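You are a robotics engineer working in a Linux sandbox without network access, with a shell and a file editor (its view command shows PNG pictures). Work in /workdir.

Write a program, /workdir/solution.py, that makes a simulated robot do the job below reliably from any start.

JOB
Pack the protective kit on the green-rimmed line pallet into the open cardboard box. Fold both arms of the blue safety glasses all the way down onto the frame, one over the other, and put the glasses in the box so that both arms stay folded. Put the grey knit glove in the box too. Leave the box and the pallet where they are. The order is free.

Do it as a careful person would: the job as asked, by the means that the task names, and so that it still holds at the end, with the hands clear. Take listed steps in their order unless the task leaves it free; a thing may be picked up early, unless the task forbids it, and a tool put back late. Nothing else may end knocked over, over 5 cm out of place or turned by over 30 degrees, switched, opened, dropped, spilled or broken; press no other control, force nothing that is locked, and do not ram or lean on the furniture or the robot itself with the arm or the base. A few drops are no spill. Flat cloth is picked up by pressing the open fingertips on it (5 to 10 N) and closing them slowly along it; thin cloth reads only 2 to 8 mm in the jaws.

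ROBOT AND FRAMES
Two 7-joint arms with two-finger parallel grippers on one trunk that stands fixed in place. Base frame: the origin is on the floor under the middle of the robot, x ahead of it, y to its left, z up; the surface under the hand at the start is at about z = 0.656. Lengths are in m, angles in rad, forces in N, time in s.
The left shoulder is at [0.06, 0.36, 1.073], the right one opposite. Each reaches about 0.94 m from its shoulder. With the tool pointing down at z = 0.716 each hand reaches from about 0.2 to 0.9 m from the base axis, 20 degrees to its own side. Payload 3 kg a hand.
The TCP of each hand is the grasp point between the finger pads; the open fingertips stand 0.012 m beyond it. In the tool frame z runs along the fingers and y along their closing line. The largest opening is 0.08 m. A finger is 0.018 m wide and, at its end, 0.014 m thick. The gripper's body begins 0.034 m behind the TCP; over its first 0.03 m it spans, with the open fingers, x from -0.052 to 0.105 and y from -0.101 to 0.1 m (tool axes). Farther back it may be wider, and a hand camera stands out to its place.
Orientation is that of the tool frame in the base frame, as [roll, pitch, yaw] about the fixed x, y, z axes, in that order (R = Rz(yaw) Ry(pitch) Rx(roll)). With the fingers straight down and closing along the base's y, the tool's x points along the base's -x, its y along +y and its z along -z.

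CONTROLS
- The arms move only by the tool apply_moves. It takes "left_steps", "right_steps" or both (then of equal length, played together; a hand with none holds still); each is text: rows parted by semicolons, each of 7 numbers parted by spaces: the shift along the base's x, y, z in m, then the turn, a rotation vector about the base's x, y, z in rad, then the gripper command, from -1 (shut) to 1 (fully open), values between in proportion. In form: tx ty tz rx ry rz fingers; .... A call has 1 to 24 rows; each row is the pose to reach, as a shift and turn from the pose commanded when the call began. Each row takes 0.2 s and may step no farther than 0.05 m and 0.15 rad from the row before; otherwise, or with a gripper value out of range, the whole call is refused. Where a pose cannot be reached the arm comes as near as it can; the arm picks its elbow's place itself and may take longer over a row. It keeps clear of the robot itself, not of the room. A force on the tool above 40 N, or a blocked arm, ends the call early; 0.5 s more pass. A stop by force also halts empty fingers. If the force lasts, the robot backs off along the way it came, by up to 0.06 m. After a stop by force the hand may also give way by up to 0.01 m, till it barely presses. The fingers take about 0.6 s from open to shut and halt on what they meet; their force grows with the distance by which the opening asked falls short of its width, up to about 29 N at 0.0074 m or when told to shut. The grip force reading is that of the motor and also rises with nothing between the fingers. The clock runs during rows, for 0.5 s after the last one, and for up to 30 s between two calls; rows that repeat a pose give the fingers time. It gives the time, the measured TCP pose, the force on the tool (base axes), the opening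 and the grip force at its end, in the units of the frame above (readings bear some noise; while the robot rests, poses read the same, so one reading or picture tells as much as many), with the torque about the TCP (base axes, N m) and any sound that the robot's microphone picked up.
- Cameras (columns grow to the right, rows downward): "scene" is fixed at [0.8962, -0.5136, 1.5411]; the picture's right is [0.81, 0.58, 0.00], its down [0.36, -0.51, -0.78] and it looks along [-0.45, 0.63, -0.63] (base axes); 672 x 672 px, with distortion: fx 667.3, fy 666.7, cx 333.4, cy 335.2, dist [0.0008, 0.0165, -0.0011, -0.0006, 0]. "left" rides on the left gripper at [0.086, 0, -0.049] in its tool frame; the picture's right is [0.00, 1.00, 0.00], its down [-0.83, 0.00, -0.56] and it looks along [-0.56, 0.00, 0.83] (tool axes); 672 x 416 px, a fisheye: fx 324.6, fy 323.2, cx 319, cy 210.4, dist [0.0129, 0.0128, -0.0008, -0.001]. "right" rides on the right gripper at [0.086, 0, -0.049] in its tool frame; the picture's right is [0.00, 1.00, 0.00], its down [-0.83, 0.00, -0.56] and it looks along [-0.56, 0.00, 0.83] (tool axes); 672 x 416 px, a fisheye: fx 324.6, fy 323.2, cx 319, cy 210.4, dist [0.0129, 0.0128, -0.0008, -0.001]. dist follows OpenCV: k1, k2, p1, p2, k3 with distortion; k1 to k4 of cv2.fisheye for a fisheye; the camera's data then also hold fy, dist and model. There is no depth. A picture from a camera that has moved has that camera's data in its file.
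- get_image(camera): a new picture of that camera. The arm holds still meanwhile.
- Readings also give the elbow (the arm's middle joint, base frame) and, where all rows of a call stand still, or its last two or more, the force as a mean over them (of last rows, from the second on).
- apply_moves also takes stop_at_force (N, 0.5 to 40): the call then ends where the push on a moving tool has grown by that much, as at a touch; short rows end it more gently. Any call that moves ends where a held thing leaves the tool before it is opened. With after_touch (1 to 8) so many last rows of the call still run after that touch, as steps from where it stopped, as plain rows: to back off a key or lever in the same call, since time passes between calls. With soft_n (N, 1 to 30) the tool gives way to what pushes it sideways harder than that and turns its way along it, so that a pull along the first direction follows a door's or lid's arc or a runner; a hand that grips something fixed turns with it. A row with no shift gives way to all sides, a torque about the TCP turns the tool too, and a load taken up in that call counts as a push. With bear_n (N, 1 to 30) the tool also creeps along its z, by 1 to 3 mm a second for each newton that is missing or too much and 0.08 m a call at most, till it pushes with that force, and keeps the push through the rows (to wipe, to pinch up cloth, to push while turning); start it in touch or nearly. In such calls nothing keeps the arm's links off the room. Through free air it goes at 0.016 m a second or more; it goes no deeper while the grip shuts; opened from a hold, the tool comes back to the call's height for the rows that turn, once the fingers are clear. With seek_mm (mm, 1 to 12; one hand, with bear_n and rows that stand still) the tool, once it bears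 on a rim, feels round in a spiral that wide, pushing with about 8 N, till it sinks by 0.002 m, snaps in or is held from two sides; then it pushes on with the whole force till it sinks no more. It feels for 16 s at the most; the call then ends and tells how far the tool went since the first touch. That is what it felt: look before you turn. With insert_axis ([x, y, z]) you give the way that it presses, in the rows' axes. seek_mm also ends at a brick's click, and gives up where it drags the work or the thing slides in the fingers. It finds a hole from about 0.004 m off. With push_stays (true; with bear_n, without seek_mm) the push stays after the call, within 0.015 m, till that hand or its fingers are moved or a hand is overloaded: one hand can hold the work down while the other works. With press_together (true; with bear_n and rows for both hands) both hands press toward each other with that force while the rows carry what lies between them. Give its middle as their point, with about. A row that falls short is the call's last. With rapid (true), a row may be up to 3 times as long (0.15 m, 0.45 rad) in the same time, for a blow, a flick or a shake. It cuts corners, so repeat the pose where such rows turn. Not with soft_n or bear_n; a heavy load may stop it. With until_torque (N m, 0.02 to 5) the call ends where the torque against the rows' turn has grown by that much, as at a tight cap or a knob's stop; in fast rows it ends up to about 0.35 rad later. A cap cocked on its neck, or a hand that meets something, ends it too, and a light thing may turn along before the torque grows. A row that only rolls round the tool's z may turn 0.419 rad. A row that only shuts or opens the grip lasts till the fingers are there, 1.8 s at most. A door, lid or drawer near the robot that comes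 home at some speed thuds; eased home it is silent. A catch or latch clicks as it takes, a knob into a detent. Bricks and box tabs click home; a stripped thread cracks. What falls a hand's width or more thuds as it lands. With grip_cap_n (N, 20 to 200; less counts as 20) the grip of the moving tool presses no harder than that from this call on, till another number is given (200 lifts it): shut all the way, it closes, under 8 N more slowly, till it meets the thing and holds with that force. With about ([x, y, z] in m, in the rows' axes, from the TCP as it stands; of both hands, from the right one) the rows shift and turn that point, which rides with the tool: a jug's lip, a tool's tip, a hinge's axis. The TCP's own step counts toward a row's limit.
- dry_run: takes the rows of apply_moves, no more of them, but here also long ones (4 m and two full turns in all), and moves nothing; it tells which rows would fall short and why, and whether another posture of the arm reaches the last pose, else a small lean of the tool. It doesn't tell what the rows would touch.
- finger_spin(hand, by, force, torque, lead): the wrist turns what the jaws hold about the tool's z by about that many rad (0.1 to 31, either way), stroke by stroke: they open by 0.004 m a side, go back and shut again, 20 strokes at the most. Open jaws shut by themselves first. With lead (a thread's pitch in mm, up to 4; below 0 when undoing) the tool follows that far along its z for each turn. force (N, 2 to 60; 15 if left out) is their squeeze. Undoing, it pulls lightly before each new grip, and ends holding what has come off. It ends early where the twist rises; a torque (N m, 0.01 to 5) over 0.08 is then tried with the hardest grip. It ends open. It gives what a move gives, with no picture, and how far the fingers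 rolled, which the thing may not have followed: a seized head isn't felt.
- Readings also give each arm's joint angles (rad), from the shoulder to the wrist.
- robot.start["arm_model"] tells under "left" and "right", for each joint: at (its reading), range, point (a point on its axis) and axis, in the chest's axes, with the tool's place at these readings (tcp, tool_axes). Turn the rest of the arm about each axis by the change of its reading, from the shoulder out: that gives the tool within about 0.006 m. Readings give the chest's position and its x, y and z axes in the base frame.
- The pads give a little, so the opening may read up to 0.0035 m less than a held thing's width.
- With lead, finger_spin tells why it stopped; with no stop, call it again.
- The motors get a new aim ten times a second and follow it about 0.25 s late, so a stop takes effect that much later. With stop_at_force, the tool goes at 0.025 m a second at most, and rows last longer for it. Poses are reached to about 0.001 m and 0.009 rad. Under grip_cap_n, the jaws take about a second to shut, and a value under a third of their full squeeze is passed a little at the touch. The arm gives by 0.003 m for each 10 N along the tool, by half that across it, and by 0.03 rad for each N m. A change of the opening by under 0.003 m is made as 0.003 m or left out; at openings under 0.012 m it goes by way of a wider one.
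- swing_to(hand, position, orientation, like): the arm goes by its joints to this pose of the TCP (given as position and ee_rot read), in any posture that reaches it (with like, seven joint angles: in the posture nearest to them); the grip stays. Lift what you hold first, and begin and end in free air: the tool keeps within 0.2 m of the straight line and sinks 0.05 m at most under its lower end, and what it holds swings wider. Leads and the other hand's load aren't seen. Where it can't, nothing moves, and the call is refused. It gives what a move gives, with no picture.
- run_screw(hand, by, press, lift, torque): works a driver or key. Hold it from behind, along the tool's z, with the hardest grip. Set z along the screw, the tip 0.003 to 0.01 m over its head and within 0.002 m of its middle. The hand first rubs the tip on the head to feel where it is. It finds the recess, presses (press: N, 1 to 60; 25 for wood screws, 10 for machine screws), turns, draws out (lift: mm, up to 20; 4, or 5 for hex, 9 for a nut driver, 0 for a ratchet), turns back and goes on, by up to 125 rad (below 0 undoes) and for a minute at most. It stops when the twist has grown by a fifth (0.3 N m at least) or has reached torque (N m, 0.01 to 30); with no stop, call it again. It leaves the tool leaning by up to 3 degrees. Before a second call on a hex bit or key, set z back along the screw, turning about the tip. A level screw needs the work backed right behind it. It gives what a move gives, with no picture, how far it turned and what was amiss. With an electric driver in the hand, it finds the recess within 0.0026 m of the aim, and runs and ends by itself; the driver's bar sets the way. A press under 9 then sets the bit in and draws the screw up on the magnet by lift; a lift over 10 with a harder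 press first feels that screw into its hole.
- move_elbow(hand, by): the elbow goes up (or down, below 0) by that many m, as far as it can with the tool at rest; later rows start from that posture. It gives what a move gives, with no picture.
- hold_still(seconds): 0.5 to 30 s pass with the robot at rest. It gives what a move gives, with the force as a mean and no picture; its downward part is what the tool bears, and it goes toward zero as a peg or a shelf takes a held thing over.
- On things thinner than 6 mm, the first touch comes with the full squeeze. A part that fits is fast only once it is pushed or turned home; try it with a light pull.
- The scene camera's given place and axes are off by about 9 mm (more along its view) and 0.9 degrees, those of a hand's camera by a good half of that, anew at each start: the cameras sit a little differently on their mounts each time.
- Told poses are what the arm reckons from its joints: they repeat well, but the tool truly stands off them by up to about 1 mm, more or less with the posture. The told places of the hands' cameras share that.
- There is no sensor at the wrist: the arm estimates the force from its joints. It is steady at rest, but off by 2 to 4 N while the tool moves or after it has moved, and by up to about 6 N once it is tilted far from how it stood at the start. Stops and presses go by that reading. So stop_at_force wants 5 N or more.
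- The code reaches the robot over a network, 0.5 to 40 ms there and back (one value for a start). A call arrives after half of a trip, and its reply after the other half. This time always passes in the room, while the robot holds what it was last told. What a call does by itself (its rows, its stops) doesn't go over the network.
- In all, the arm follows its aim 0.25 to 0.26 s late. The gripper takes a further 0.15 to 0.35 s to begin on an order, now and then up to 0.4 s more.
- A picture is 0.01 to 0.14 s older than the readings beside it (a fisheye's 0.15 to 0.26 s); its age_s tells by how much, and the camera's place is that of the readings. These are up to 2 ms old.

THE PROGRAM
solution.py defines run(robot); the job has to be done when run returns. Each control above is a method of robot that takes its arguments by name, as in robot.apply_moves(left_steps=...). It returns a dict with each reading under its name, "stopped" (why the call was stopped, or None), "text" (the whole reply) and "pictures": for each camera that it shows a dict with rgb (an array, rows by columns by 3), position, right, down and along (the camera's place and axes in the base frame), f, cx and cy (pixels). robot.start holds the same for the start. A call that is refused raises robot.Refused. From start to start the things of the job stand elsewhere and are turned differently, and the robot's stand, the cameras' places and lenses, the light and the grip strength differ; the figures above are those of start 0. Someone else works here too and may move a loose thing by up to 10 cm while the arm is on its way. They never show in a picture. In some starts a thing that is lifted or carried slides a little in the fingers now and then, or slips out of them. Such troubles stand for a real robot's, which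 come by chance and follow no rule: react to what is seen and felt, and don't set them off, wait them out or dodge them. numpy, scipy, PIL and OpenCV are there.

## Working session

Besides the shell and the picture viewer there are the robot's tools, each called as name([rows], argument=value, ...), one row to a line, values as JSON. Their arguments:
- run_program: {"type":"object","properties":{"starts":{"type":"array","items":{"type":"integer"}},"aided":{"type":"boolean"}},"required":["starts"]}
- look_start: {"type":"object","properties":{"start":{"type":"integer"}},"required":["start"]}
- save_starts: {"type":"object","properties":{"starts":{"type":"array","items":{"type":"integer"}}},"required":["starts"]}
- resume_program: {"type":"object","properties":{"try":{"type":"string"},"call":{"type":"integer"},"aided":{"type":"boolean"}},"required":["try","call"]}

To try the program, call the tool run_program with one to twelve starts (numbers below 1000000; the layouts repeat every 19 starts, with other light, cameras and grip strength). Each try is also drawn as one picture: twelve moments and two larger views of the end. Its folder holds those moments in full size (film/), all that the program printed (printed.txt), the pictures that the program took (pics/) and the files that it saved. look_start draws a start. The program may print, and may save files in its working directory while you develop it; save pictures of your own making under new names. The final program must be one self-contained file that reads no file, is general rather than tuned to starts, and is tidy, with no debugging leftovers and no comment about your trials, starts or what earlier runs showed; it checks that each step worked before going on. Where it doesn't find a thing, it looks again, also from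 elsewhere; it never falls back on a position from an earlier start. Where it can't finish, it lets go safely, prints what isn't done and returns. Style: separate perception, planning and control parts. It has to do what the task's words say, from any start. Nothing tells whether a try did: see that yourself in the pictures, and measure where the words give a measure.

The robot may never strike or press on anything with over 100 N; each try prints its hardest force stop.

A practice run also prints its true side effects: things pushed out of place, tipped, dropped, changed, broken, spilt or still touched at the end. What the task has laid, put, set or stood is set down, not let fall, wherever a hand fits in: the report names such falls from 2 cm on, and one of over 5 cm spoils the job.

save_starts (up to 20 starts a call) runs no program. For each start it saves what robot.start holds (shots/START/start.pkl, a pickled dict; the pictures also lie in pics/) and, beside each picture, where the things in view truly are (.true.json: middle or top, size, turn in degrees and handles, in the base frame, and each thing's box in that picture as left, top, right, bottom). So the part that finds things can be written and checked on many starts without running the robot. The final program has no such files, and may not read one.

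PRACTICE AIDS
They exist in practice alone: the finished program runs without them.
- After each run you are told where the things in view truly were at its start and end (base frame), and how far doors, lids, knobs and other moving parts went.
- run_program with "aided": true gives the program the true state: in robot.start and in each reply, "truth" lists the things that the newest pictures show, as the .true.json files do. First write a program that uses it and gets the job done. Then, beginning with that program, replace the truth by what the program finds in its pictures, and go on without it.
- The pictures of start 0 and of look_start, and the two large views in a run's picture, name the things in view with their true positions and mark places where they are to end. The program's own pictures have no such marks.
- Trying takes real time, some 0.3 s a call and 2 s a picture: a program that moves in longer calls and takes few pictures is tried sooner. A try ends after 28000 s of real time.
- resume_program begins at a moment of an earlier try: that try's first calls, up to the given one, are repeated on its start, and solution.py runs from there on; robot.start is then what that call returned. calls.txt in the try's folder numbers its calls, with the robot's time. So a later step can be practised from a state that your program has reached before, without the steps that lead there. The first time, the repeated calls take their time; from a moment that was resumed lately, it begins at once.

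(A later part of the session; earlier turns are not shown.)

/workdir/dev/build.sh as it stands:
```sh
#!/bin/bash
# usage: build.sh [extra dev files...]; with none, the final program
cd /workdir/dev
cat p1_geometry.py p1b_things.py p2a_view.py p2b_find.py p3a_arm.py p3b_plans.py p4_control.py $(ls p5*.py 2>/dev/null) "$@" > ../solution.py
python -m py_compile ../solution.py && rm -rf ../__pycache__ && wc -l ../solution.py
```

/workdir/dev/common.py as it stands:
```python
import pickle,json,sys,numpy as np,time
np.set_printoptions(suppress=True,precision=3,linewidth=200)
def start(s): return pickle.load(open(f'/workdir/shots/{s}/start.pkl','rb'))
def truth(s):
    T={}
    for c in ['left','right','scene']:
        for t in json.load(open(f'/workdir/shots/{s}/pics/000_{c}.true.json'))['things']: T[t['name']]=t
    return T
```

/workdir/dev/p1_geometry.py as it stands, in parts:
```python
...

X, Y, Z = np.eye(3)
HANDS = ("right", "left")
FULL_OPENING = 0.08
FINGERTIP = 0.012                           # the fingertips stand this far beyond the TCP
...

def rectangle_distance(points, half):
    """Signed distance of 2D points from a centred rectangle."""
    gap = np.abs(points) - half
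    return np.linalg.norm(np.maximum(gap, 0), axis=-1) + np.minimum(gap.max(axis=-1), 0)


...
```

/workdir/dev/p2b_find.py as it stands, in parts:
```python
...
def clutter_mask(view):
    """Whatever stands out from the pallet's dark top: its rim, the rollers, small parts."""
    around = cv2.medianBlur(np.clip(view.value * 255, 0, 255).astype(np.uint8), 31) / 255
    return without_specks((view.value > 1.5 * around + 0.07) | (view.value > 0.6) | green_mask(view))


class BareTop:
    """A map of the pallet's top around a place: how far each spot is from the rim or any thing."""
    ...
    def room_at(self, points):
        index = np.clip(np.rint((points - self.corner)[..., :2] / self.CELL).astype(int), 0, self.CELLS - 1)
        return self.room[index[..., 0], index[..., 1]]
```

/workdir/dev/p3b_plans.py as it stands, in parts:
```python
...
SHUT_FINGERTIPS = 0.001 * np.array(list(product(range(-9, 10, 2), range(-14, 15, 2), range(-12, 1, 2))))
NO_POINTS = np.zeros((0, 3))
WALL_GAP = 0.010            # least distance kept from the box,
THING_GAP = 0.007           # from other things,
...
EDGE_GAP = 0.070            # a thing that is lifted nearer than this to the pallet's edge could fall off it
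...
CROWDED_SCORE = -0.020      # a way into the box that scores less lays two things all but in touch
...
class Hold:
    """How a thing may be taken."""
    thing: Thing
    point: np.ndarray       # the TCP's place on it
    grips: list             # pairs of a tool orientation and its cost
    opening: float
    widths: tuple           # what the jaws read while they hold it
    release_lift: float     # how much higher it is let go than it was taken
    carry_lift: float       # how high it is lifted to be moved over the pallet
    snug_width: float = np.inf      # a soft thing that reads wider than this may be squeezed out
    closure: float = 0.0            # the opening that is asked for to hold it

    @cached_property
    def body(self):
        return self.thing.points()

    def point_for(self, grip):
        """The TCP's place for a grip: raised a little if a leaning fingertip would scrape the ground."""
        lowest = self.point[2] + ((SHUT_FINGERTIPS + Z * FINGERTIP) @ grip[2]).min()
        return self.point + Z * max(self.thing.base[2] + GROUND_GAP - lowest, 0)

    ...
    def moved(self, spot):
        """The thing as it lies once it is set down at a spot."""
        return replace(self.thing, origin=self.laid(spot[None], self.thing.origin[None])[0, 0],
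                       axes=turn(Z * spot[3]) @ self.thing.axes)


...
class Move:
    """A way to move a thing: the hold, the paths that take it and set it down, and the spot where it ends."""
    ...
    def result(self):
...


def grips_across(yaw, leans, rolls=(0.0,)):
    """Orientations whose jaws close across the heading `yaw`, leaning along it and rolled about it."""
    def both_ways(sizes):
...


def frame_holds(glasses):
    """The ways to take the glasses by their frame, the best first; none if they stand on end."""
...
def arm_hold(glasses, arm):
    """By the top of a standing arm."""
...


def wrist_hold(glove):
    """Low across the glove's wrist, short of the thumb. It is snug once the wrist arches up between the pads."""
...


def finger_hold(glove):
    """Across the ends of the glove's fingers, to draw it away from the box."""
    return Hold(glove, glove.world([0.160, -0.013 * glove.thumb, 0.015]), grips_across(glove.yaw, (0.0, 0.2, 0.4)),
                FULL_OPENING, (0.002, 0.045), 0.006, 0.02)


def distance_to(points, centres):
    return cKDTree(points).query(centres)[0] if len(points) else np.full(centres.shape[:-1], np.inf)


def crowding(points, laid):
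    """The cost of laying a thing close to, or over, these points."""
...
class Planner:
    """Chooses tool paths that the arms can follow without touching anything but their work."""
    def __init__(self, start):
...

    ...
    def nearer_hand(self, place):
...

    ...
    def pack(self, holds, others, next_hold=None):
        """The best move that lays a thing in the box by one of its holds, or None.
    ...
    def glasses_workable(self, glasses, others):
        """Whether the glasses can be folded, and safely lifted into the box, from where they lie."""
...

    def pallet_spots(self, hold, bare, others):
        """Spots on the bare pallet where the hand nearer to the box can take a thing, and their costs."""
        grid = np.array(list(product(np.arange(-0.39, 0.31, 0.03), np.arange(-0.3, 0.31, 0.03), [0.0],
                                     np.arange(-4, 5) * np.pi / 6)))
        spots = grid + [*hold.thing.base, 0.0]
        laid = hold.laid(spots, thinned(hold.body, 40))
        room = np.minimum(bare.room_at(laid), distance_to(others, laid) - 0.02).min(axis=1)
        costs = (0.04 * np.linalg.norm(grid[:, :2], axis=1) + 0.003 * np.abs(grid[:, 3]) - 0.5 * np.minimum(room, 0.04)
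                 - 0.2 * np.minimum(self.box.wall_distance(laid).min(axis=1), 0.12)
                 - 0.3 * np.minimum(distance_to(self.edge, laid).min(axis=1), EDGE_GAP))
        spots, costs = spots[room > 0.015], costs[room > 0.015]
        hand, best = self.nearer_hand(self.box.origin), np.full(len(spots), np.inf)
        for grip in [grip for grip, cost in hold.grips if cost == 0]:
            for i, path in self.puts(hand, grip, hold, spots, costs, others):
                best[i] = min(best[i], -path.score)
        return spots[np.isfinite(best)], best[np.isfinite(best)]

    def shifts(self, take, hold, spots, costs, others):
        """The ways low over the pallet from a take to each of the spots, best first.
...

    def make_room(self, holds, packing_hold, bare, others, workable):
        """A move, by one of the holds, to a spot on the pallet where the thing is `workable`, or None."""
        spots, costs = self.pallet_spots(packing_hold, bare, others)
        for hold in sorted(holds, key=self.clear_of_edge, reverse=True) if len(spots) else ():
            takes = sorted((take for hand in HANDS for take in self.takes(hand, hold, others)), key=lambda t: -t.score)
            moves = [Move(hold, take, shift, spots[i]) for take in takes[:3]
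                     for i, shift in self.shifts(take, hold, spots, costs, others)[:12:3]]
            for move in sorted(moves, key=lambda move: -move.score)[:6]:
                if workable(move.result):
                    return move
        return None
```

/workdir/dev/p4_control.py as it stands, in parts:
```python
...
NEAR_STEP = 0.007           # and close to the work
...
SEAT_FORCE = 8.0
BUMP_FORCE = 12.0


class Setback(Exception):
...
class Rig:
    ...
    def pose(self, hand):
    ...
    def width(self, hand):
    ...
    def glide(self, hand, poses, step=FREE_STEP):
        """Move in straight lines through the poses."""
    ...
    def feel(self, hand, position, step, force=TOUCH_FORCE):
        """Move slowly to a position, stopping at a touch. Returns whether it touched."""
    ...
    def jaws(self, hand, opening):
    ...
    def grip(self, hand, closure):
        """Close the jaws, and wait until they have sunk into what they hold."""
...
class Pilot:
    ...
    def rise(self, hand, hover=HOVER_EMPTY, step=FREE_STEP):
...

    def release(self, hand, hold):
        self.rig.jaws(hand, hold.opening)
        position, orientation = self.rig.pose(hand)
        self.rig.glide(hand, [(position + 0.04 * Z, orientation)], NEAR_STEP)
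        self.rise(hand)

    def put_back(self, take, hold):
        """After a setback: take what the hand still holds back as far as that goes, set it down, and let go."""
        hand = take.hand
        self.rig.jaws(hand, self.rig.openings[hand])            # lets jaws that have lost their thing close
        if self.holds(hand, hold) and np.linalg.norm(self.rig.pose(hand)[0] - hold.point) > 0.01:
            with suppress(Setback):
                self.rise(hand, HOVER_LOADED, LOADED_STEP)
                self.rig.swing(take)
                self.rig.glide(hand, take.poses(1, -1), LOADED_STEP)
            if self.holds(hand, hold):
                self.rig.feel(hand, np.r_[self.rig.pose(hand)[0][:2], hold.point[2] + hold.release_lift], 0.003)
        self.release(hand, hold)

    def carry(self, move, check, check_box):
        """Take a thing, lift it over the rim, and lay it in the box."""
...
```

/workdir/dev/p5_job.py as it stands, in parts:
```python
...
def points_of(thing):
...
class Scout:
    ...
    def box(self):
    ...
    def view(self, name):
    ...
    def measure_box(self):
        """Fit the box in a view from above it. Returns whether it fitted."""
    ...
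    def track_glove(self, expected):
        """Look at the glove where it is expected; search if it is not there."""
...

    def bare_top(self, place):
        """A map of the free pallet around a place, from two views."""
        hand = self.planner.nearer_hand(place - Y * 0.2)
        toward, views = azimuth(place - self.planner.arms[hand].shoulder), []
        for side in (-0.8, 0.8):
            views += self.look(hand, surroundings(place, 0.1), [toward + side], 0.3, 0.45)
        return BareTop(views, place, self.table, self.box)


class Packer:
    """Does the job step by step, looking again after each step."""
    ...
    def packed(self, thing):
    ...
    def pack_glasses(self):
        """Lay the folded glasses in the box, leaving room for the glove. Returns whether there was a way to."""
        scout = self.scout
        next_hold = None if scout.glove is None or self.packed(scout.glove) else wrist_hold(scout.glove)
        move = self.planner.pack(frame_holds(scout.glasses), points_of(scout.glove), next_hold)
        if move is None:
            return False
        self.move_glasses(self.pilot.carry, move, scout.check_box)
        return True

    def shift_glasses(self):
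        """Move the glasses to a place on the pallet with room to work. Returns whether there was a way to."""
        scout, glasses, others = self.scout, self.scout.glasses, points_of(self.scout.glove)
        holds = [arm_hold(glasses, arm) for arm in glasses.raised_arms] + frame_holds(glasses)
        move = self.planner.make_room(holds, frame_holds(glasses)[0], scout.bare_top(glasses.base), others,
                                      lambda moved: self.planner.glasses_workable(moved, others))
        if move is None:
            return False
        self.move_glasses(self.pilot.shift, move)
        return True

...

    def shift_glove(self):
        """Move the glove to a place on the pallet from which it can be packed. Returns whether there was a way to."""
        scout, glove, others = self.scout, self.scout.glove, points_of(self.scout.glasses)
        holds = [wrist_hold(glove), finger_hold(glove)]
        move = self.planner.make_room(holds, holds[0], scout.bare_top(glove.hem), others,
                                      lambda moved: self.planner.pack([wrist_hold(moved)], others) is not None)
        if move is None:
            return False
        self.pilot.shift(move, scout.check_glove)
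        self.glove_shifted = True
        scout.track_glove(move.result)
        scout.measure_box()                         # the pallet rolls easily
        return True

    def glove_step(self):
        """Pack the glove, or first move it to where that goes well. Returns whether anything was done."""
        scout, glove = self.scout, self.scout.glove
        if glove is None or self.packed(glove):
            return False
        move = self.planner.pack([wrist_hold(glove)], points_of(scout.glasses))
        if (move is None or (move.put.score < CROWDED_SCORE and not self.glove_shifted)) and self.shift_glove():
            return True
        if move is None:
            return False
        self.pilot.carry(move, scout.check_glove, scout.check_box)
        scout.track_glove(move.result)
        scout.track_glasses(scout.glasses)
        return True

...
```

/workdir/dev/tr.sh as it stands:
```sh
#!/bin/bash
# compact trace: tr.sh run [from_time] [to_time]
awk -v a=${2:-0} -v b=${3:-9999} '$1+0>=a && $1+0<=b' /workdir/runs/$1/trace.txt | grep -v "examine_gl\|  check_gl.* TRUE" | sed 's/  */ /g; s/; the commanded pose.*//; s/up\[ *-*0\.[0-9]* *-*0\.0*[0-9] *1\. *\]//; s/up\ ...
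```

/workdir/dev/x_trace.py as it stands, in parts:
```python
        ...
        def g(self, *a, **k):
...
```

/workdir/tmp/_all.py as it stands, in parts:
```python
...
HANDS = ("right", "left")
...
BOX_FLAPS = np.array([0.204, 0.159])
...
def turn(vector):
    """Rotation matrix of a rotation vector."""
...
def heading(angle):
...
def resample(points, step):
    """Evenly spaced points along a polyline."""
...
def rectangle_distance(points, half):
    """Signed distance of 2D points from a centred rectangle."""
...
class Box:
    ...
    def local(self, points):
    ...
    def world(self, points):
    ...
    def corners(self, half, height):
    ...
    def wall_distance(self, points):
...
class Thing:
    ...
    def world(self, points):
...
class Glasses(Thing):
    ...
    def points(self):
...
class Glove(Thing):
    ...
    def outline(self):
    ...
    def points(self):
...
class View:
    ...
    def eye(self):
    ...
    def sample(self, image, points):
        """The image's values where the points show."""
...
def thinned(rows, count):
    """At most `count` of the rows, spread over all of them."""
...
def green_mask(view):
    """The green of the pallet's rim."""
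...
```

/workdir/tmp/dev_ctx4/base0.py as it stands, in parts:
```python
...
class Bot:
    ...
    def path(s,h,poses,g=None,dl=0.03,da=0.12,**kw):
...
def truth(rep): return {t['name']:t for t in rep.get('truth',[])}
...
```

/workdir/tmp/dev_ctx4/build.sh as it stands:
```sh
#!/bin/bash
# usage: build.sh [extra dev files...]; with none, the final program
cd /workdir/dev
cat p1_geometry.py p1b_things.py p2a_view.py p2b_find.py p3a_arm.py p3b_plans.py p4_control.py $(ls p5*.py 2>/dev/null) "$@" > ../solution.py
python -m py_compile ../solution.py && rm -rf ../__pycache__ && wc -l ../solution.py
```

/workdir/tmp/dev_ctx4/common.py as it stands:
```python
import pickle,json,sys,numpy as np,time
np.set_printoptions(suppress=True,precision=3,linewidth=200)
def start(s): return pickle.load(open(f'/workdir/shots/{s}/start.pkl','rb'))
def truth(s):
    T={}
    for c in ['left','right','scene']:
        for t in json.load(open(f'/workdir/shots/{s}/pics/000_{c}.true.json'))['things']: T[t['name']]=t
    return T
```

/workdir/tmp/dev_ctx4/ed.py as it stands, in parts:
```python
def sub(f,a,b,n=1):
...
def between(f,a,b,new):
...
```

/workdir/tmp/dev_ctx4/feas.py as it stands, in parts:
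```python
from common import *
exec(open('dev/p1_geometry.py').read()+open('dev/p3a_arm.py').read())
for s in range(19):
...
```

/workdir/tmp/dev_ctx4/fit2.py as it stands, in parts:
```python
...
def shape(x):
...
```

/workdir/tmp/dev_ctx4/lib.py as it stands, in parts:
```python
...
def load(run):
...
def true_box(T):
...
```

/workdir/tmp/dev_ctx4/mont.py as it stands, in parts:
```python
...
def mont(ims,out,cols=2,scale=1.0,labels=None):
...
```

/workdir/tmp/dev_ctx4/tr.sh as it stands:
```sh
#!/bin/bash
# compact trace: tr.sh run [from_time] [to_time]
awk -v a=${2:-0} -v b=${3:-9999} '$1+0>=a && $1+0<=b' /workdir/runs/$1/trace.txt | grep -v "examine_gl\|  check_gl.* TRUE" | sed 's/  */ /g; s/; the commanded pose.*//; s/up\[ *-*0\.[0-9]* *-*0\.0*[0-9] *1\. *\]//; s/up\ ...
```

```bash
cd /workdir; grep -n "class BareTop" -A42 dev/p2b_find.py; cat > /tmp/e2.py <<'EOF'
import sys; sys.path.insert(0,'/workdir/dev')
from ed import *
sub('p3b_plans.py','''    closure: float = 0.0            # the opening that is asked for to hold it
''','''    closure: float = 0.0            # the opening that is asked for to hold it
    clings: bool = False            # whether it may stay on the jaws once they are open
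''')
between('p3b_plans.py','def finger_hold(glove):','def distance_to(','''def finger_hold(glove):
    """Gently across the tips of the glove's two longest fingers; further in, a jaw would jam between two fingers."""
    return Hold(glove, glove.world([0.173, 0.003 * glove.thumb, 0.019]), grips_across(glove.yaw, (0.0, 0.2, 0.4)),
                0.056, (0.002, 0.035), 0.010, 0.018, closure=0.012, clings=True)


''')
between('p3b_plans.py','    def pallet_spots(self','        hand, best = self.nearer_hand(self.box.origin), np.full','''    def free_spots(self, hold, spots, bare, others):
        """Those of the spots at which a thing lies on the bare pallet, and their costs."""
        laid = hold.laid(spots, thinned(hold.body, 40))
        room = np.minimum(bare.room_at(laid), distance_to(others, laid) - 0.02).min(axis=1)
        costs = (0.04 * np.linalg.norm(spots[:, :3] - hold.thing.base, axis=1) + 0.003 * np.abs(spots[:, 3])
                 - 0.5 * np.minimum(room, 0.04) - 0.2 * np.minimum(self.box.wall_distance(laid).min(axis=1), 0.12)
                 - 0.3 * np.minimum(distance_to(self.edge, laid).min(axis=1), EDGE_GAP))
        return spots[room > 0.015], costs[room > 0.015]

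    def pallet_spots(self, hold, bare, others):
        """Spots on the bare pallet where the hand nearer to the box can take a thing, and their costs."""
        grid = np.array(list(product(np.arange(-0.39, 0.31, 0.03), np.arange(-0.3, 0.31, 0.03), [0.0],
                                     np.arange(-4, 5) * np.pi / 6)))
        spots, costs = self.free_spots(hold, grid + [*hold.thing.base, 0.0], bare, others)
''')
between('p3b_plans.py','    def make_room(self',None,'''    def shift_to(self, holds, spots, costs, others, workable):
        """A move, by one of the holds, to one of the spots at which the thing is `workable`, or None."""
        for hold in sorted(holds, key=self.clear_of_edge, reverse=True) if len(spots) else ():
            takes = sorted((take for hand in HANDS for take in self.takes(hand, hold, others)), key=lambda t: -t.score)
            moves = [Move(hold, take, shift, spots[i]) for take in takes[:3]
                     for i, shift in self.shifts(take, hold, spots, costs, others)[:12:3]]
            for move in sorted(moves, key=lambda move: -move.score)[:6]:
                if workable(move.result):
                    return move
        return None

    def glasses_shift(self, glasses, bare, others):
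        """A move that takes the glasses to where they can be folded and packed, or None."""
        holds = [arm_hold(glasses, arm) for arm in glasses.raised_arms] + frame_holds(glasses)
        return self.shift_to(holds, *self.pallet_spots(frame_holds(glasses)[0], bare, others), others,
                             lambda moved: self.glasses_workable(moved, others))

    def glove_shift(self, glove, bare, others):
        """A move that takes the glove, by its wrist, to where it can be packed, or None."""
        hold = wrist_hold(glove)
        return self.shift_to([hold], *self.pallet_spots(hold, bare, others), others,
                             lambda moved: self.pack([wrist_hold(moved)], others) is not None)

    def glove_draw(self, glove, bare, others):
        """A move that draws the glove along by its fingers, the cuff trailing, until its wrist is free; or None."""
        hold, wrist = finger_hold(glove), wrist_hold(glove).point * (X + Y) + glove.base * Z
        spots = np.array([[*(wrist + turn(spin * Z) @ (glove.base - wrist) + pull * heading(glove.yaw + spin)), spin]
                          for spin, pull in product(np.arange(-4, 5) * 0.2, np.arange(1, 6) * 0.02)])
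        spots, costs = self.free_spots(hold, spots, bare, others)
        ease = np.array([max((take.score for hand in HANDS for take in self.takes(hand, wrist_hold(hold.moved(spot)), others)),
                             default=-np.inf) for spot in spots])
        free = np.isfinite(ease)
        return self.shift_to([hold], spots[free], (costs - ease)[free], others, lambda moved: True)
''')
between('p4_control.py','    def release(self, hand, hold):','    def put_back(','''    def let_go(self, hand, hold):
        self.rig.jaws(hand, hold.opening)
        position, orientation = self.rig.pose(hand)
        self.rig.glide(hand, [(position + 0.04 * Z, orientation)], NEAR_STEP)

    def release(self, hand, hold):
        """Let go and rise. A thing that may cling is felt for with the jaws, and set down again if it does."""
        position = self.rig.pose(hand)[0]
        self.let_go(hand, hold)
        for _ in range(4 if hold.clings else 0):
            self.rig.grip(hand, 0.0)
            if self.rig.width(hand) < EMPTY_WIDTH:
                break
            self.rig.feel(hand, position, 0.004)
            self.let_go(hand, hold)
        self.rise(hand)

''')
sub('p4_control.py','BUMP_FORCE = 12.0\n','BUMP_FORCE = 12.0\nEMPTY_WIDTH = 0.0015        # shut jaws that read less hold nothing\n')
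between('p5_job.py','''        scout, glasses, others = self.scout, self.scout.glasses, points_of(self.scout.glove)
        holds = [arm_hold''','        if move is None:','''        scout = self.scout
        move = self.planner.glasses_shift(scout.glasses, scout.bare_top(scout.glasses.base), points_of(scout.glove))
''')
between('p5_job.py','    def shift_glove(self):','        self.pilot.carry(move, scout.check_glove','''    def shift_glove(self, move):
        """Move the glove over the pallet, if a move was found. Returns whether one was."""
        if move is None:
            return False
        self.pilot.shift(move, self.scout.check_glove)
        self.scout.track_glove(move.result)
        self.scout.measure_box()                    # the pallet rolls easily
        return True

    def glove_step(self):
        """Pack the glove, or first move it to where that goes well. Returns whether anything was done."""
        scout, glove, others = self.scout, self.scout.glove, points_of(self.scout.glasses)
        if glove is None or self.packed(glove):
            return False
        move = self.planner.pack([wrist_hold(glove)], others)
        if move is None or (move.put.score < CROWDED_SCORE and not self.glove_shifted):
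            bare = scout.bare_top(glove.hem)
            if self.shift_glove(self.planner.glove_shift(glove, bare, others)):
                self.glove_shifted = True
                return True
            if move is None:
                return self.shift_glove(self.planner.glove_draw(glove, bare, others))
''')
EOF
python /tmp/e2.py && dev/build.sh && grep -n "make_room" dev/*.py | cut -c1-120; cat dev/t_rim3.py | head -40
```

```text
339:class BareTop:
340-    """A map of the pallet's top around a place: how far each spot is from the rim or any thing."""
341-    CELL, CELLS = 0.003, 360
342-
343-    def __init__(self, views, around, table, box):
344-        self.corner = np.array([around[0], around[1], table]) - (X + Y) * self.CELL * self.CELLS / 2
345-        cells = self.corner + self.CELL * np.moveaxis(np.indices((self.CELLS, self.CELLS, 1)), 0, -1)[:, :, 0]
346-        seen, taken = np.zeros((2, self.CELLS, self.CELLS), bool)
347-        for view in views:
348-            screens = cv2.dilate((frame_mask(view) | cardboard_mask(view)).astype(np.uint8), np.ones((7, 7), np.uint8))
349-            shown = view.sees(cells, box) & (view.sample(screens, cells) == 0)
350-            shown &= np.linalg.norm(cells - view.eye, axis=-1) < 0.62
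351-            seen |= shown
352-            taken |= shown & view.sample(clutter_mask(view), cells)
353-        from_box = rectangle_distance(box.local(cells)[..., :2], BOX_FLAPS)
354-        room = cv2.distanceTransform((seen & ~taken & (from_box > 0)).astype(np.uint8), cv2.DIST_L2, 5) * self.CELL
355-        _, regions = cv2.connectedComponents((room > 0.012).astype(np.uint8))
356-        pallet = np.bincount(regions[(from_box < 0.2) & (regions > 0)], minlength=2)[1:].argmax() + 1
357-        self.room = room * (regions == pallet)
358-
359-    def room_at(self, points):
360-        index = np.clip(np.rint((points - self.corner)[..., :2] / self.CELL).astype(int), 0, self.CELLS - 1)
361-        return self.room[index[..., 0], index[..., 1]]
1923 ../solution.py
dev/t_far3.py:11:    sh=P.make_room([wrist_hold(gl),finger_hold(gl)],wrist_hold(gl),Bare(),oth,lambda g:P.pack([wrist_ho
dev/t_plan.py:18:        m=P.make_room(H,H[-2],Bare(),oth,lambda g:P.glasses_workable(g,oth)); line+=' SHIFT '+ms(m)
dev/t_plan.py:25:        m=P.make_room([wrist_hold(gl),finger_hold(gl)],wrist_hold(gl),Bare(),oth,lambda g:P.pack([wrist
dev/t_rob.py:14:        m=P.make_room([wrist_hold(gl),finger_hold(gl)],wrist_hold(gl),Bare(),oth,lambda g:P.pack([wrist_
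from lib import *
import os
worst=[]
for d in sorted(glob.glob('/workdir/runs/0[123]*/log.pkl'),reverse=True)[:60]:
    run=d.split('/')[-2]; s=int(run.split('start')[1])
    try: S,C,V=load(run)
    except Exception: continue
    T=truth(s%19); mid=np.array(T['knit glove']['centre'][:2])+[-.043,.193]; o=[]
    for v in V:
        if v.tag in('track_glasses','examine_glasses') and v.name!='scene':
            E=find_edge([v],.72); dd=rectangle_distance(E[:,:2]-mid,np.array([.348,.32])); o.append((dd<-.035).sum())
    if sum(o): print(run,o)
print('done')
```

```bash
cd /workdir && cat > dev/t_draw.py <<'EOF'
from lib import *
from multiprocessing import Pool
def one(s):
    T=truth(s); P=Planner(start(s)); P.box=true_box(T); rng=np.random.default_rng(s)
    mid=np.array(T['knit glove']['centre'][:2])+[-.043,.193]; half=np.array([.348,.32])
    ring=np.array([[-1,-1],[1,-1],[1,1],[-1,1],[-1,-1]])*half+mid
    P.edge=resample(np.column_stack([ring,np.full(5,.72)]),.01)
    class Bare:
        def room_at(s,p): return np.maximum(np.minimum(-rectangle_distance(p[...,:2]-mid,half),rectangle_distance(P.box.local(p)[...,:2],BOX_FLAPS)),0)
    out=[]
    for k in range(8):
        a=np.pi/2+(k-3.5)*.45; r=rng.uniform(.04,.1); d=r*heading(a)[:2]
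        gl=Glove(np.r_[np.array(T['knit glove']['centre'][:2])+[-.0755,.0555]+d,.72],turn(Z*np.radians(-38.5)))
        gap=P.box.wall_distance(gl.points()).min()
        if gap<.005: continue
        seq='';t=time.time()
        for step in range(4):
            m=P.pack([wrist_hold(gl)],NO_POINTS)
            if m: seq+='P'; break
            m=P.glove_shift(gl,Bare(),NO_POINTS)
            if m: seq+='S'; gl=m.result; continue
            t1=time.time(); m=P.glove_draw(gl,Bare(),NO_POINTS)
            if m: seq+='D(%d,%d,%.0fs)'%(np.linalg.norm(m.result.base-gl.base)*1000,np.degrees(m.spot[3]),time.time()-t1); gl=m.result; continue
            seq+='FAIL'; break
        out.append('%d:%s'%(gap*1000,seq))
    return s,out
if __name__=='__main__':
    with Pool(4) as p:
        for s,o in p.imap(one,range(19)): print(s,*o,flush=True)
EOF
nproc; cd dev && OMP_NUM_THREADS=1 timeout 560 python t_draw.py
```

```text
2
0 46:P 21:D(39,0,3s)P 11:D(59,0,3s)P 10:D(100,11,2s)P 43:P
1 69:SP 29:SP 28:D(39,0,2s)SP 5:D(80,0,2s)SP 8:D(100,11,2s)SP 17:D(100,11,3s)SP 57:P
2 137:P 112:P 68:P 87:P 54:P 57:P 101:P 123:P
3 102:SP 79:SP 34:SP 27:D(62,-11,2s)SP 53:SP 44:SP 65:P 95:P
4 102:P 66:P 20:D(102,-11,3s)P 43:P 8:D(99,0,3s)P 30:D(100,11,3s)P 34:P 76:P
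5 31:FAIL 28:D(42,-11,1s)P 53:P
6 51:D(23,-11,1s)SP 25:D(62,-11,1s)SP 14:D(100,11,2s)SP 49:SP
7 73:P 32:D(42,-11,3s)P 5:D(62,-11,3s)P 20:D(59,0,2s)P 16:D(80,0,2s)P 55:P 73:P
8 131:P 92:P 85:P 47:P 43:P 84:P 106:P 135:P
9 84:P 38:D(39,0,3s)P 12:D(62,-11,4s)P 10:D(80,0,2s)P 49:P
10 63:P 46:P 26:D(42,-11,1s)P 8:D(62,-11,1s)P 41:D(59,0,2s)P 49:P 86:P
11 82:P 53:P 23:D(62,-11,2s)P 40:P 33:D(80,0,2s)P 60:P 79:P
12 115:P 74:P 74:P 64:P 53:P 70:P 76:P 111:P
13 106:P 66:P 27:D(82,-11,3s)P 23:D(99,0,3s)P 23:D(80,11,3s)P 7:D(80,11,3s)P 50:P
14 131:P 97:P 60:P 29:D(102,-11,3s)P 33:D(99,0,4s)P 47:P 60:P 95:P
15 78:SP 41:D(30,-22,2s)P 20:D(62,-11,2s)P 17:D(39,0,2s)P 9:D(59,0,2s)P 37:D(83,22,1s)P
16 147:P 119:P 112:P 89:P 73:P 116:P 110:P 150:P
17 103:SP 79:P 43:P 39:P 46:P 47:P 67:P 95:P
18 63:SP 30:D(42,-11,1s)SP 14:D(59,0,1s)SP 10:D(80,0,1s)SP 16:D(82,-11,1s)SP 42:D(100,11,1s)SP 75:P
```

```bash
cd /workdir/dev && cat > /tmp/t5.py <<'EOF'
import sys; sys.path.insert(0,'/workdir/dev')
from lib import *
s=5
T=truth(s); P=Planner(start(s)); P.box=true_box(T)
mid=np.array(T['knit glove']['centre'][:2])+[-.043,.193]; half=np.array([.348,.32])
ring=np.array([[-1,-1],[1,-1],[1,1],[-1,1],[-1,-1]])*half+mid
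P.edge=resample(np.column_stack([ring,np.full(5,.72)]),.01)
class Bare:
    def room_at(s,p): return np.maximum(np.minimum(-rectangle_distance(p[...,:2]-mid,half),rectangle_distance(P.box.local(p)[...,:2],BOX_FLAPS)),0)
print(P.box.corners(BOX_FLAPS,0))
for dx in (-.06,0,.03,.06,.09):
  row=[]
  for dy in (-.01,0,.02,.04):
    gl=Glove(np.r_[np.array(T['knit glove']['centre'][:2])+[-.0755+dx,.0555+dy],.72],turn(Z*np.radians(-38.5)))
    gap=P.box.wall_distance(gl.points()).min()
    w=[len(P.takes(h,wrist_hold(gl),NO_POINTS)) for h in HANDS]; f=[len(P.takes(h,finger_hold(gl),NO_POINTS)) for h in HANDS]
    m=P.glove_draw(gl,Bare(),NO_POINTS)
    row.append('gap%d w%s f%s %s'%(gap*1000,w,f,m and 'D'))
  print(dx,*row,sep=' | ')
EOF
python /tmp/t5.py
```

```text
[[ 0.357  0.039  0.72 ]
 [ 0.756 -0.046  0.72 ]
 [ 0.823  0.265  0.72 ]
 [ 0.424  0.35   0.72 ]]
-0.06 | gap66 w[5, 2] f[9, 0] D | gap56 w[3, 0] f[9, 0] D | gap36 w[0, 0] f[9, 0] D | gap17 w[0, 0] f[8, 0] D
0 | gap53 w[1, 0] f[7, 0] D | gap44 w[0, 0] f[5, 0] D | gap24 w[0, 0] f[5, 0] D | gap4 w[0, 0] f[5, 0] D
0.03 | gap47 w[3, 0] f[5, 0] D | gap37 w[1, 0] f[5, 0] D | gap18 w[0, 0] f[3, 0] D | gap-1 w[0, 0] f[2, 0] D
0.06 | gap41 w[1, 0] f[3, 0] D | gap31 w[1, 0] f[3, 0] D | gap11 w[0, 0] f[1, 0] None | gap-7 w[0, 0] f[0, 0] None
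0.09 | gap41 w[0, 0] f[0, 0] None | gap32 w[0, 0] f[0, 0] None | gap16 w[0, 0] f[0, 0] None | gap6 w[0, 0] f[0, 0] None
```

```bash
cd /workdir && cat > dev/x_draw.py <<'EOF'


# ---------------- dev only: force the draw by the fingertips ----------------
_finger_hold, _glove_step = finger_hold, Packer.glove_step
def glove_step(self):
    global finger_hold
    scout = self.scout
    for lean in getattr(self, 'todo', (0.4, -0.4, 0.2)):
        def finger_hold(glove, lean=lean):
            h = _finger_hold(glove)
            return replace(h, grips=[(g, c) for g, c in h.grips if abs(g[:, 2] @ glove.axes[:, 0] - np.sin(lean)) < 0.05])
        _free = Planner.free_spots
        Planner.free_spots = lambda s, hold, spots, bare, others: _free(s, hold, spots[np.linalg.norm(spots[:, :3] - hold.thing.base, axis=1) < 0.035], bare, others)
        move = self.planner.glove_draw(scout.glove, scout.bare_top(scout.glove.hem), points_of(scout.glasses))
        Planner.free_spots = _free
        self.shift_glove(move)
    self.todo = ()
    finger_hold = _finger_hold
    return _glove_step(self)
Packer.glove_step = glove_step
Packer.glasses_step = lambda self: False
EOF
dev/build.sh x_draw.py x_log.py x_trace.py
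```

```text
2032 ../solution.py
```

run_program(starts=[157,145,150], aided=true)

```text
start 157: the program ran to its end; ended at 88 s after 68 calls; force stops 0; side effects: none; picture: runs/045_start157/film.png
truly, at the start (base frame, m): glasses left arm middle [0.622, -0.096, 0.82], turned to 0.0 degrees (shut 0.0, open 88.0); glasses right arm middle [0.485, -0.139, 0.82], turned to 0.0 degrees (shut 0.0, open 88.0); safety glasses middle [0.55, -0.103, 0.74], turned -166.0 degrees; open carton top [0.59, 0.152, 0.726], turned 168.0 degrees; knit glove middle [0.738, -0.153, 0.733]; open cardboard box middle [0.589, 0.155, 0.84], turned 168.0 degrees
truly, at the end (base frame, m): glasses left arm middle [0.622, -0.096, 0.82], turned to 0.0 degrees (shut 0.0, open 88.0); glasses right arm middle [0.485, -0.139, 0.82], turned to 0.0 degrees (shut 0.0, open 88.0); safety glasses middle [0.55, -0.103, 0.74], turned -166.0 degrees; open carton top [0.59, 0.152, 0.726], turned 168.0 degrees; knit glove middle [0.738, -0.153, 0.733]; open cardboard box middle [0.589, 0.155, 0.84], turned 168.0 degrees
truly, parts that move: glasses left arm turns from 0 (shut) to 88 (open) degrees: 0 at the start, 0 to 0 on the way, 0 at the end; glasses right arm turns from 0 (shut) to 88 (open) degrees: 0 at the start, 0 to 0 on the way, 0 at the end; first pallet turntable turns from 0 (shut) to 360 (open) degrees: 0 at the start, 0 to 0 on the way, 0 at the end; conveyor roller turns from 0 (shut) to 360 (open) degrees: 0 at the start, 0 to 0 on the way, 0 at the end; conveyor roller turns from 0 (shut) to 360 (open) degrees: 0 at the start, 0 to 0 on the way, 0 at the end; conveyor roller turns from 0 (shut) to 360 (open) degrees: 0 at the start, 0 to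 0 on the way, 0 at the end; conveyor roller turns from 0 (shut) to 360 (open) degrees: 0 at the start, 0 to 0 on the way, 0 at the end; conveyor roller turns from 0 (shut) to 360 (open) degrees: 0 at the start, 0 to 0 on the way, 0 at the end
Not done: the glasses are not seen to be folded; the glasses are not seen in the box; the glove is not seen in the box.

start 145: the program ran to its end; ended at 139 s after 89 calls; force stops 0; side effects: none; picture: runs/045_start145/film.png
truly, at the start (base frame, m): glasses left arm middle [0.425, 0.04, 0.82], turned to 0.0 degrees (shut 0.0, open 88.0); glasses right arm middle [0.552, -0.028, 0.82], turned to 0.0 degrees (shut 0.0, open 88.0); safety glasses middle [0.481, -0.007, 0.74], turned -31.0 degrees; open carton top [0.557, 0.245, 0.726], turned -178.0 degrees; knit glove middle [0.688, -0.103, 0.733]; open cardboard box middle [0.555, 0.248, 0.84], turned -178.0 degrees
truly, at the end (base frame, m): glasses left arm middle [0.425, 0.04, 0.82], turned to 0.0 degrees (shut 0.0, open 88.0); glasses right arm middle [0.552, -0.028, 0.82], turned to 0.0 degrees (shut 0.0, open 88.0); safety glasses middle [0.481, -0.007, 0.74], turned -31.0 degrees; open carton top [0.557, 0.245, 0.726], turned -178.0 degrees; knit glove middle [0.593, 0.223, 0.739]; open cardboard box middle [0.555, 0.248, 0.84], turned -178.0 degrees
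truly, parts that move: glasses left arm turns from 0 (shut) to 88 (open) degrees: 0 at the start, 0 to 0 on the way, 0 at the end; glasses right arm turns from 0 (shut) to 88 (open) degrees: 0 at the start, 0 to 0 on the way, 0 at the end; first pallet turntable turns from 0 (shut) to 360 (open) degrees: 0 at the start, 0 to 0 on the way, -0 at the end; conveyor roller turns from 0 (shut) to 360 (open) degrees: 0 at the start, 0 to 0 on the way, 0 at the end; conveyor roller turns from 0 (shut) to 360 (open) degrees: 0 at the start, 0 to 0 on the way, 0 at the end; conveyor roller turns from 0 (shut) to 360 (open) degrees: 0 at the start, 0 to 0 on the way, 0 at the end; conveyor roller turns from 0 (shut) to 360 (open) degrees: 0 at the start, 0 to 0 on the way, 0 at the end; conveyor roller turns from 0 (shut) to 360 (open) degrees: 0 at the start, 0 to 0 on the way, 0 at the end
Not done: the glasses are not seen to be folded; the glasses are not seen in the box.

start 150: the program ran to its end; ended at 148 s after 94 calls; force stops 0; side effects: none; picture: runs/045_start150/film.png
truly, at the start (base frame, m): glasses left arm middle [0.324, -0.058, 0.82], turned to 0.0 degrees (shut 0.0, open 88.0); glasses right arm middle [0.467, -0.04, 0.82], turned to 0.0 degrees (shut 0.0, open 88.0); safety glasses middle [0.396, -0.064, 0.74], turned 4.0 degrees; open carton top [0.661, 0.185, 0.726], turned -177.0 degrees; knit glove middle [0.688, -0.153, 0.733]; open cardboard box middle [0.659, 0.188, 0.84], turned -177.0 degrees
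truly, at the end (base frame, m): glasses left arm middle [0.324, -0.058, 0.82], turned to 0.0 degrees (shut 0.0, open 88.0); glasses right arm middle [0.467, -0.04, 0.82], turned to 0.0 degrees (shut 0.0, open 88.0); safety glasses middle [0.396, -0.064, 0.74], turned 4.0 degrees; open carton top [0.661, 0.185, 0.726], turned -177.0 degrees; knit glove middle [0.634, 0.154, 0.739]; open cardboard box middle [0.659, 0.188, 0.84], turned -177.0 degrees
truly, parts that move: glasses left arm turns from 0 (shut) to 88 (open) degrees: 0 at the start, 0 to 0 on the way, 0 at the end; glasses right arm turns from 0 (shut) to 88 (open) degrees: 0 at the start, 0 to 0 on the way, 0 at the end; first pallet turntable turns from 0 (shut) to 360 (open) degrees: 0 at the start, 0 to 0 on the way, -0 at the end; conveyor roller turns from 0 (shut) to 360 (open) degrees: 0 at the start, 0 to 0 on the way, 0 at the end; conveyor roller turns from 0 (shut) to 360 (open) degrees: 0 at the start, 0 to 0 on the way, 0 at the end; conveyor roller turns from 0 (shut) to 360 (open) degrees: 0 at the start, 0 to 0 on the way, 0 at the end; conveyor roller turns from 0 (shut) to 360 (open) degrees: 0 at the start, 0 to 0 on the way, 0 at the end; conveyor roller turns from 0 (shut) to 360 (open) degrees: 0 at the start, 0 to 0 on the way, 0 at the end
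Not done: the glasses are not seen to be folded; the glasses are not seen in the box.
```

```bash
cd /workdir && for s in 157 145 150; do echo == $s; dev/tr.sh 045_start$s 45 | grep -v -E "bare_top|examine|measure_box|check_grip" | cut -c1-150; done
```

```text
== 157
 45.9 #35 track_glove V[ 0.66 -0.1 0.72] y-38 t1 mid[ 0.73 -0.148 0.72 ] TRUE [0.738, -0.153, 0.733] pic8
 88.5 #68 END cpu 9
== 145
 46.5 #35 track_glove V[ 0.61 -0.052 0.72 ] y-38 t1 mid[ 0.68 -0.101 0.72 ] TRUE [0.688, -0.103, 0.733] pic8
 73.9 #59 >carry l[[ 0.642 -0.077 0.735] s10]l[[0.634 0.253 0.754] s20] at[0.04 0. 0.014] turn-109
 90.7 #68 feel False left0.0003 F[-1.0, -2.2, 0.7] w0.0800 clr71
 92.0 #69 feel False left0.0005 F[0.3, -1.7, 0.6] w0.0800 clr68
 96.1 #71 grip w0.0062 z0.7345
116.2 #77 feel False left0.0005 F[-1.3, -2.0, 1.7] w0.0062 clr39
128.3 #84 track_glove off4mm/-2d V[0.671 0.272 0.726] y-150 t1 mid[0.6 0.225 0.726] TRUE [0.593, 0.223, 0.739] pic18
135.6 #88 track_glasses off0mm/-0d G[ 0.48 -0.01 0.72] y-31  f[ 0.6 -0.1] TRUE [0.481, -0.007, 0.74] y-31.0 tilt0 f[0.0, 0.0] pic19
139.5 #89 END cpu 10
== 150
 55.7 #35 track_glove V[ 0.612 -0.1 0.72 ] y-40 t1 mid[ 0.681 -0.15 0.72 ] TRUE [0.688, -0.153, 0.733] pic8
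 84.0 #59 >carry l[[ 0.643 -0.126 0.735] s20]l[[0.676 0.191 0.755] s20] at[ 0.04 -0. 0.014] turn-108
 99.9 #68 feel False left0.0003 F[0.2, 0.3, 0.8] w0.0799 clr35
101.2 #69 feel False left0.0004 F[0.5, 0.4, 1.1] w0.0799 clr35
104.1 #71 grip w0.0148 z0.7345
112.4 #75 grip w0.0076 z0.7354
131.0 #82 feel False left0.0008 F[0.7, 0.5, 0.2] w0.0076 clr32
141.4 #89 track_glove off2mm/2d V[0.709 0.211 0.726] y-146 t1 mid[0.642 0.158 0.726] TRUE [0.634, 0.154, 0.739] pic18
145.1 #93 track_glasses off1mm/0d G[ 0.395 -0.066 0.72 ] y4  f[-0.1 -0.9] TRUE [0.396, -0.064, 0.74] y4.0 tilt0 f[0.0, 0.0] pic19
147.9 #94 END cpu 17
```

```bash
cd /workdir/dev && grep -n "def clutter_mask" -A14 p2b_find.py p2a_view.py; cat > /tmp/t6.py <<'EOF'
import sys; sys.path.insert(0,'/workdir/dev')
from lib import *
ims=[]
for run in ('045_start157','045_start145','045_start150'):
    S,C,V=load(run); vs=[v for v in V if v.tag=='bare_top'][:2]; v=vs[0]
    B=BareTop(vs,v.gl.hem,.72,v.B)
    im=cv2.cvtColor(np.clip(B.room*4000,0,255).astype(np.uint8),cv2.COLOR_GRAY2BGR)
    for p in v.gl.world(v.gl.outline()):
        i,j=np.rint((p-B.corner)[:2]/B.CELL).astype(int); im[i,j]=(0,0,255)
    ims.append(im)
    P=Planner(S); P.box=v.B; m=P.glove_draw(v.gl,B,v.G.points()); print(run,m and (m.spot-np.r_[v.gl.base,0],m.take.hand,m.take.orientations[-1][:,2]))
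mont(ims,'/tmp/m.png',3,1.2)
EOF
python /tmp/t6.py
```

```text
p2b_find.py:333:def clutter_mask(view):
p2b_find.py-334-    """Whatever stands out from the pallet's dark top: its rim, the rollers, small parts."""
p2b_find.py-335-    around = cv2.medianBlur(np.clip(view.value * 255, 0, 255).astype(np.uint8), 31) / 255
p2b_find.py-336-    return without_specks((view.value > 1.5 * around + 0.07) | (view.value > 0.6) | green_mask(view))
p2b_find.py-337-
p2b_find.py-338-
p2b_find.py-339-class BareTop:
p2b_find.py-340-    """A map of the pallet's top around a place: how far each spot is from the rim or any thing."""
p2b_find.py-341-    CELL, CELLS = 0.003, 360
p2b_find.py-342-
p2b_find.py-343-    def __init__(self, views, around, table, box):
p2b_find.py-344-        self.corner = np.array([around[0], around[1], table]) - (X + Y) * self.CELL * self.CELLS / 2
p2b_find.py-345-        cells = self.corner + self.CELL * np.moveaxis(np.indices((self.CELLS, self.CELLS, 1)), 0, -1)[:, :, 0]
p2b_find.py-346-        seen, taken = np.zeros((2, self.CELLS, self.CELLS), bool)
p2b_find.py-347-        for view in views:
045_start157 None
045_start145 None
045_start150 None
```

View /tmp/m.png

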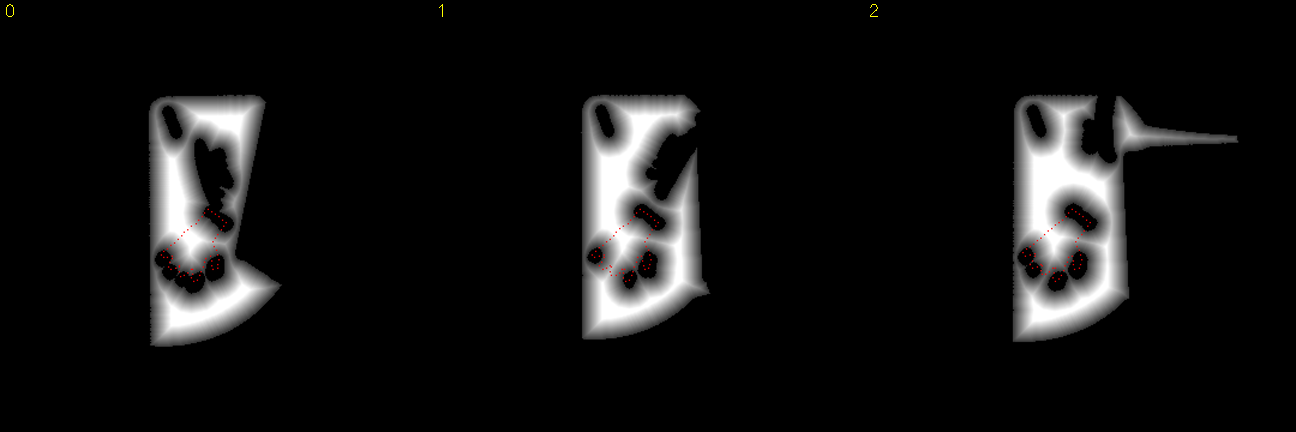

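```bash
cd /workdir/dev && grep -n "^def \|^[A-Z_, ]* = \|^class " p1_geometry.py; cat > /tmp/e3.py <<'EOF'
import sys; sys.path.insert(0,'/workdir/dev')
from ed import *
D='''def distance_to(points, centres):
    return cKDTree(points).query(centres)[0] if len(points) else np.full(centres.shape[:-1], np.inf)


'''
sub('p3b_plans.py',D,'')
sub('p3b_plans.py','NO_POINTS = np.zeros((0, 3))\n','')
sub('p1_geometry.py','def rectangle_distance(',D+'def rectangle_distance(')
sub('p1_geometry.py','X, Y, Z = np.eye(3)\n','X, Y, Z = np.eye(3)\nNO_POINTS = np.zeros((0, 3))\n')
sub('p2b_find.py','''    """A map of the pallet's top around a place: how far each spot is from the rim or any thing."""
''','''    """A map of the pallet's top around a place: how far each spot is from the rim or any thing.

    The place of the thing whose points are given as `own` counts as bare.
    """
''')
sub('p2b_find.py','def __init__(self, views, around, table, box):','def __init__(self, views, around, table, box, own):')
sub('p2b_find.py','''        seen, taken = np.zeros((2, self.CELLS, self.CELLS), bool)
''','''        own_place = distance_to(own * (X + Y), cells * (X + Y)) < 0.025
        seen, taken = own_place.copy(), np.zeros_like(own_place)
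''')
sub('p2b_find.py','''            taken |= shown & view.sample(clutter_mask(view), cells)
''','''            taken |= shown & (view.sample(clutter_mask(view), cells) & ~own_place | view.sample(green_mask(view), cells))
''')
sub('p5_job.py','def bare_top(self, place):','def bare_top(self, place, own=NO_POINTS):')
sub('p5_job.py','BareTop(views, place, self.table, self.box)','BareTop(views, place, self.table, self.box, own)')
between('p5_job.py','''        if move is None or (move.put.score < CROWDED_SCORE and not self.glove_shifted):''','        self.pilot.carry(move, scout.check_glove','''        if move is None or (move.put.score < CROWDED_SCORE and not self.glove_shifted):
            if self.shift_glove(self.planner.glove_shift(glove, scout.bare_top(glove.hem), others)):
                self.glove_shifted = True
                return True
        if move is None:
            return self.shift_glove(self.planner.glove_draw(glove, scout.bare_top(glove.base, glove.points()), others))
''')
sub('x_draw.py','scout.bare_top(scout.glove.hem)','scout.bare_top(scout.glove.base, scout.glove.points())')
EOF
python /tmp/e3.py; grep -n "def green_mask" -A6 p2*.py; grep -n "def without_specks" -A5 p2*.py; sed -i 's/B=BareTop(vs,v.gl.hem,.72,v.B)/B=BareTop(vs,v.gl.hem,.72,v.B,v.gl.points())/' /tmp/t6.py; python /tmp/t6.py
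```

```text
22:X, Y, Z = np.eye(3)
23:HANDS = ("right", "left")
24:FULL_OPENING = 0.08
25:FINGERTIP = 0.012                           # the fingertips stand this far beyond the TCP
26:CAMERA_IN_TOOL = np.array([0.086, 0.0, -0.049])
27:CAMERA_PITCH = 0.595                        # the hand camera's lean from the tool's z
29:BOX_HEIGHT = 0.240
30:BOX_FLOOR = 0.006                           # thickness of the box's bottom
31:BOX_INNER = np.array([0.181, 0.136])        # half sizes
32:BOX_RIM = np.array([0.189, 0.1435])
33:BOX_FLAPS = np.array([0.204, 0.159])
34:BOX_FLAP_HEIGHT = 0.110                     # lower edge of the flaps that hang outside
37:def unit(v):
42:def turn(vector):
47:def turn_between(start, end):
52:def heading(angle):
56:def azimuth(v):
60:def wrap(angle):
64:def tool_down(yaw, lean=0.0, toward=0.0):
70:def resample(points, step):
78:def rectangle_distance(points, half):
85:class Box:
p2a_view.py:153:def green_mask(view):
p2a_view.py-154-    """The green of the pallet's rim."""
p2a_view.py-155-    return colour_mask(view, (135, 180), 0.35, 0.08)
p2a_view.py-156-
p2a_view.py-157-
p2a_view.py-158-def cardboard_mask(view):
p2a_view.py-159-    """Brown with enough yellow in it to tell it from the conveyor's pale rail."""
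p2b_find.py:322:def without_specks(mask):
p2b_find.py-323-    _, labels, stats, _ = cv2.connectedComponentsWithStats(closed(mask).astype(np.uint8))
p2b_find.py-324-    longest = stats[:, [cv2.CC_STAT_WIDTH, cv2.CC_STAT_HEIGHT]].max(axis=1)
p2b_find.py-325-    return mask & (longest[labels] > 10)
p2b_find.py-326-
p2b_find.py-327-
045_start157 (array([ 0.032, -0.024,  0.   ,  0.   ]), 'right', array([ 0.,  0., -1.]))
045_start145 (array([ 0.04, -0.01,  0.  ,  0.2 ]), 'right', array([ 0.,  0., -1.]))
045_start150 (array([ 0.039, -0.011,  0.   ,  0.2  ]), 'right', array([ 0.,  0., -1.]))
```

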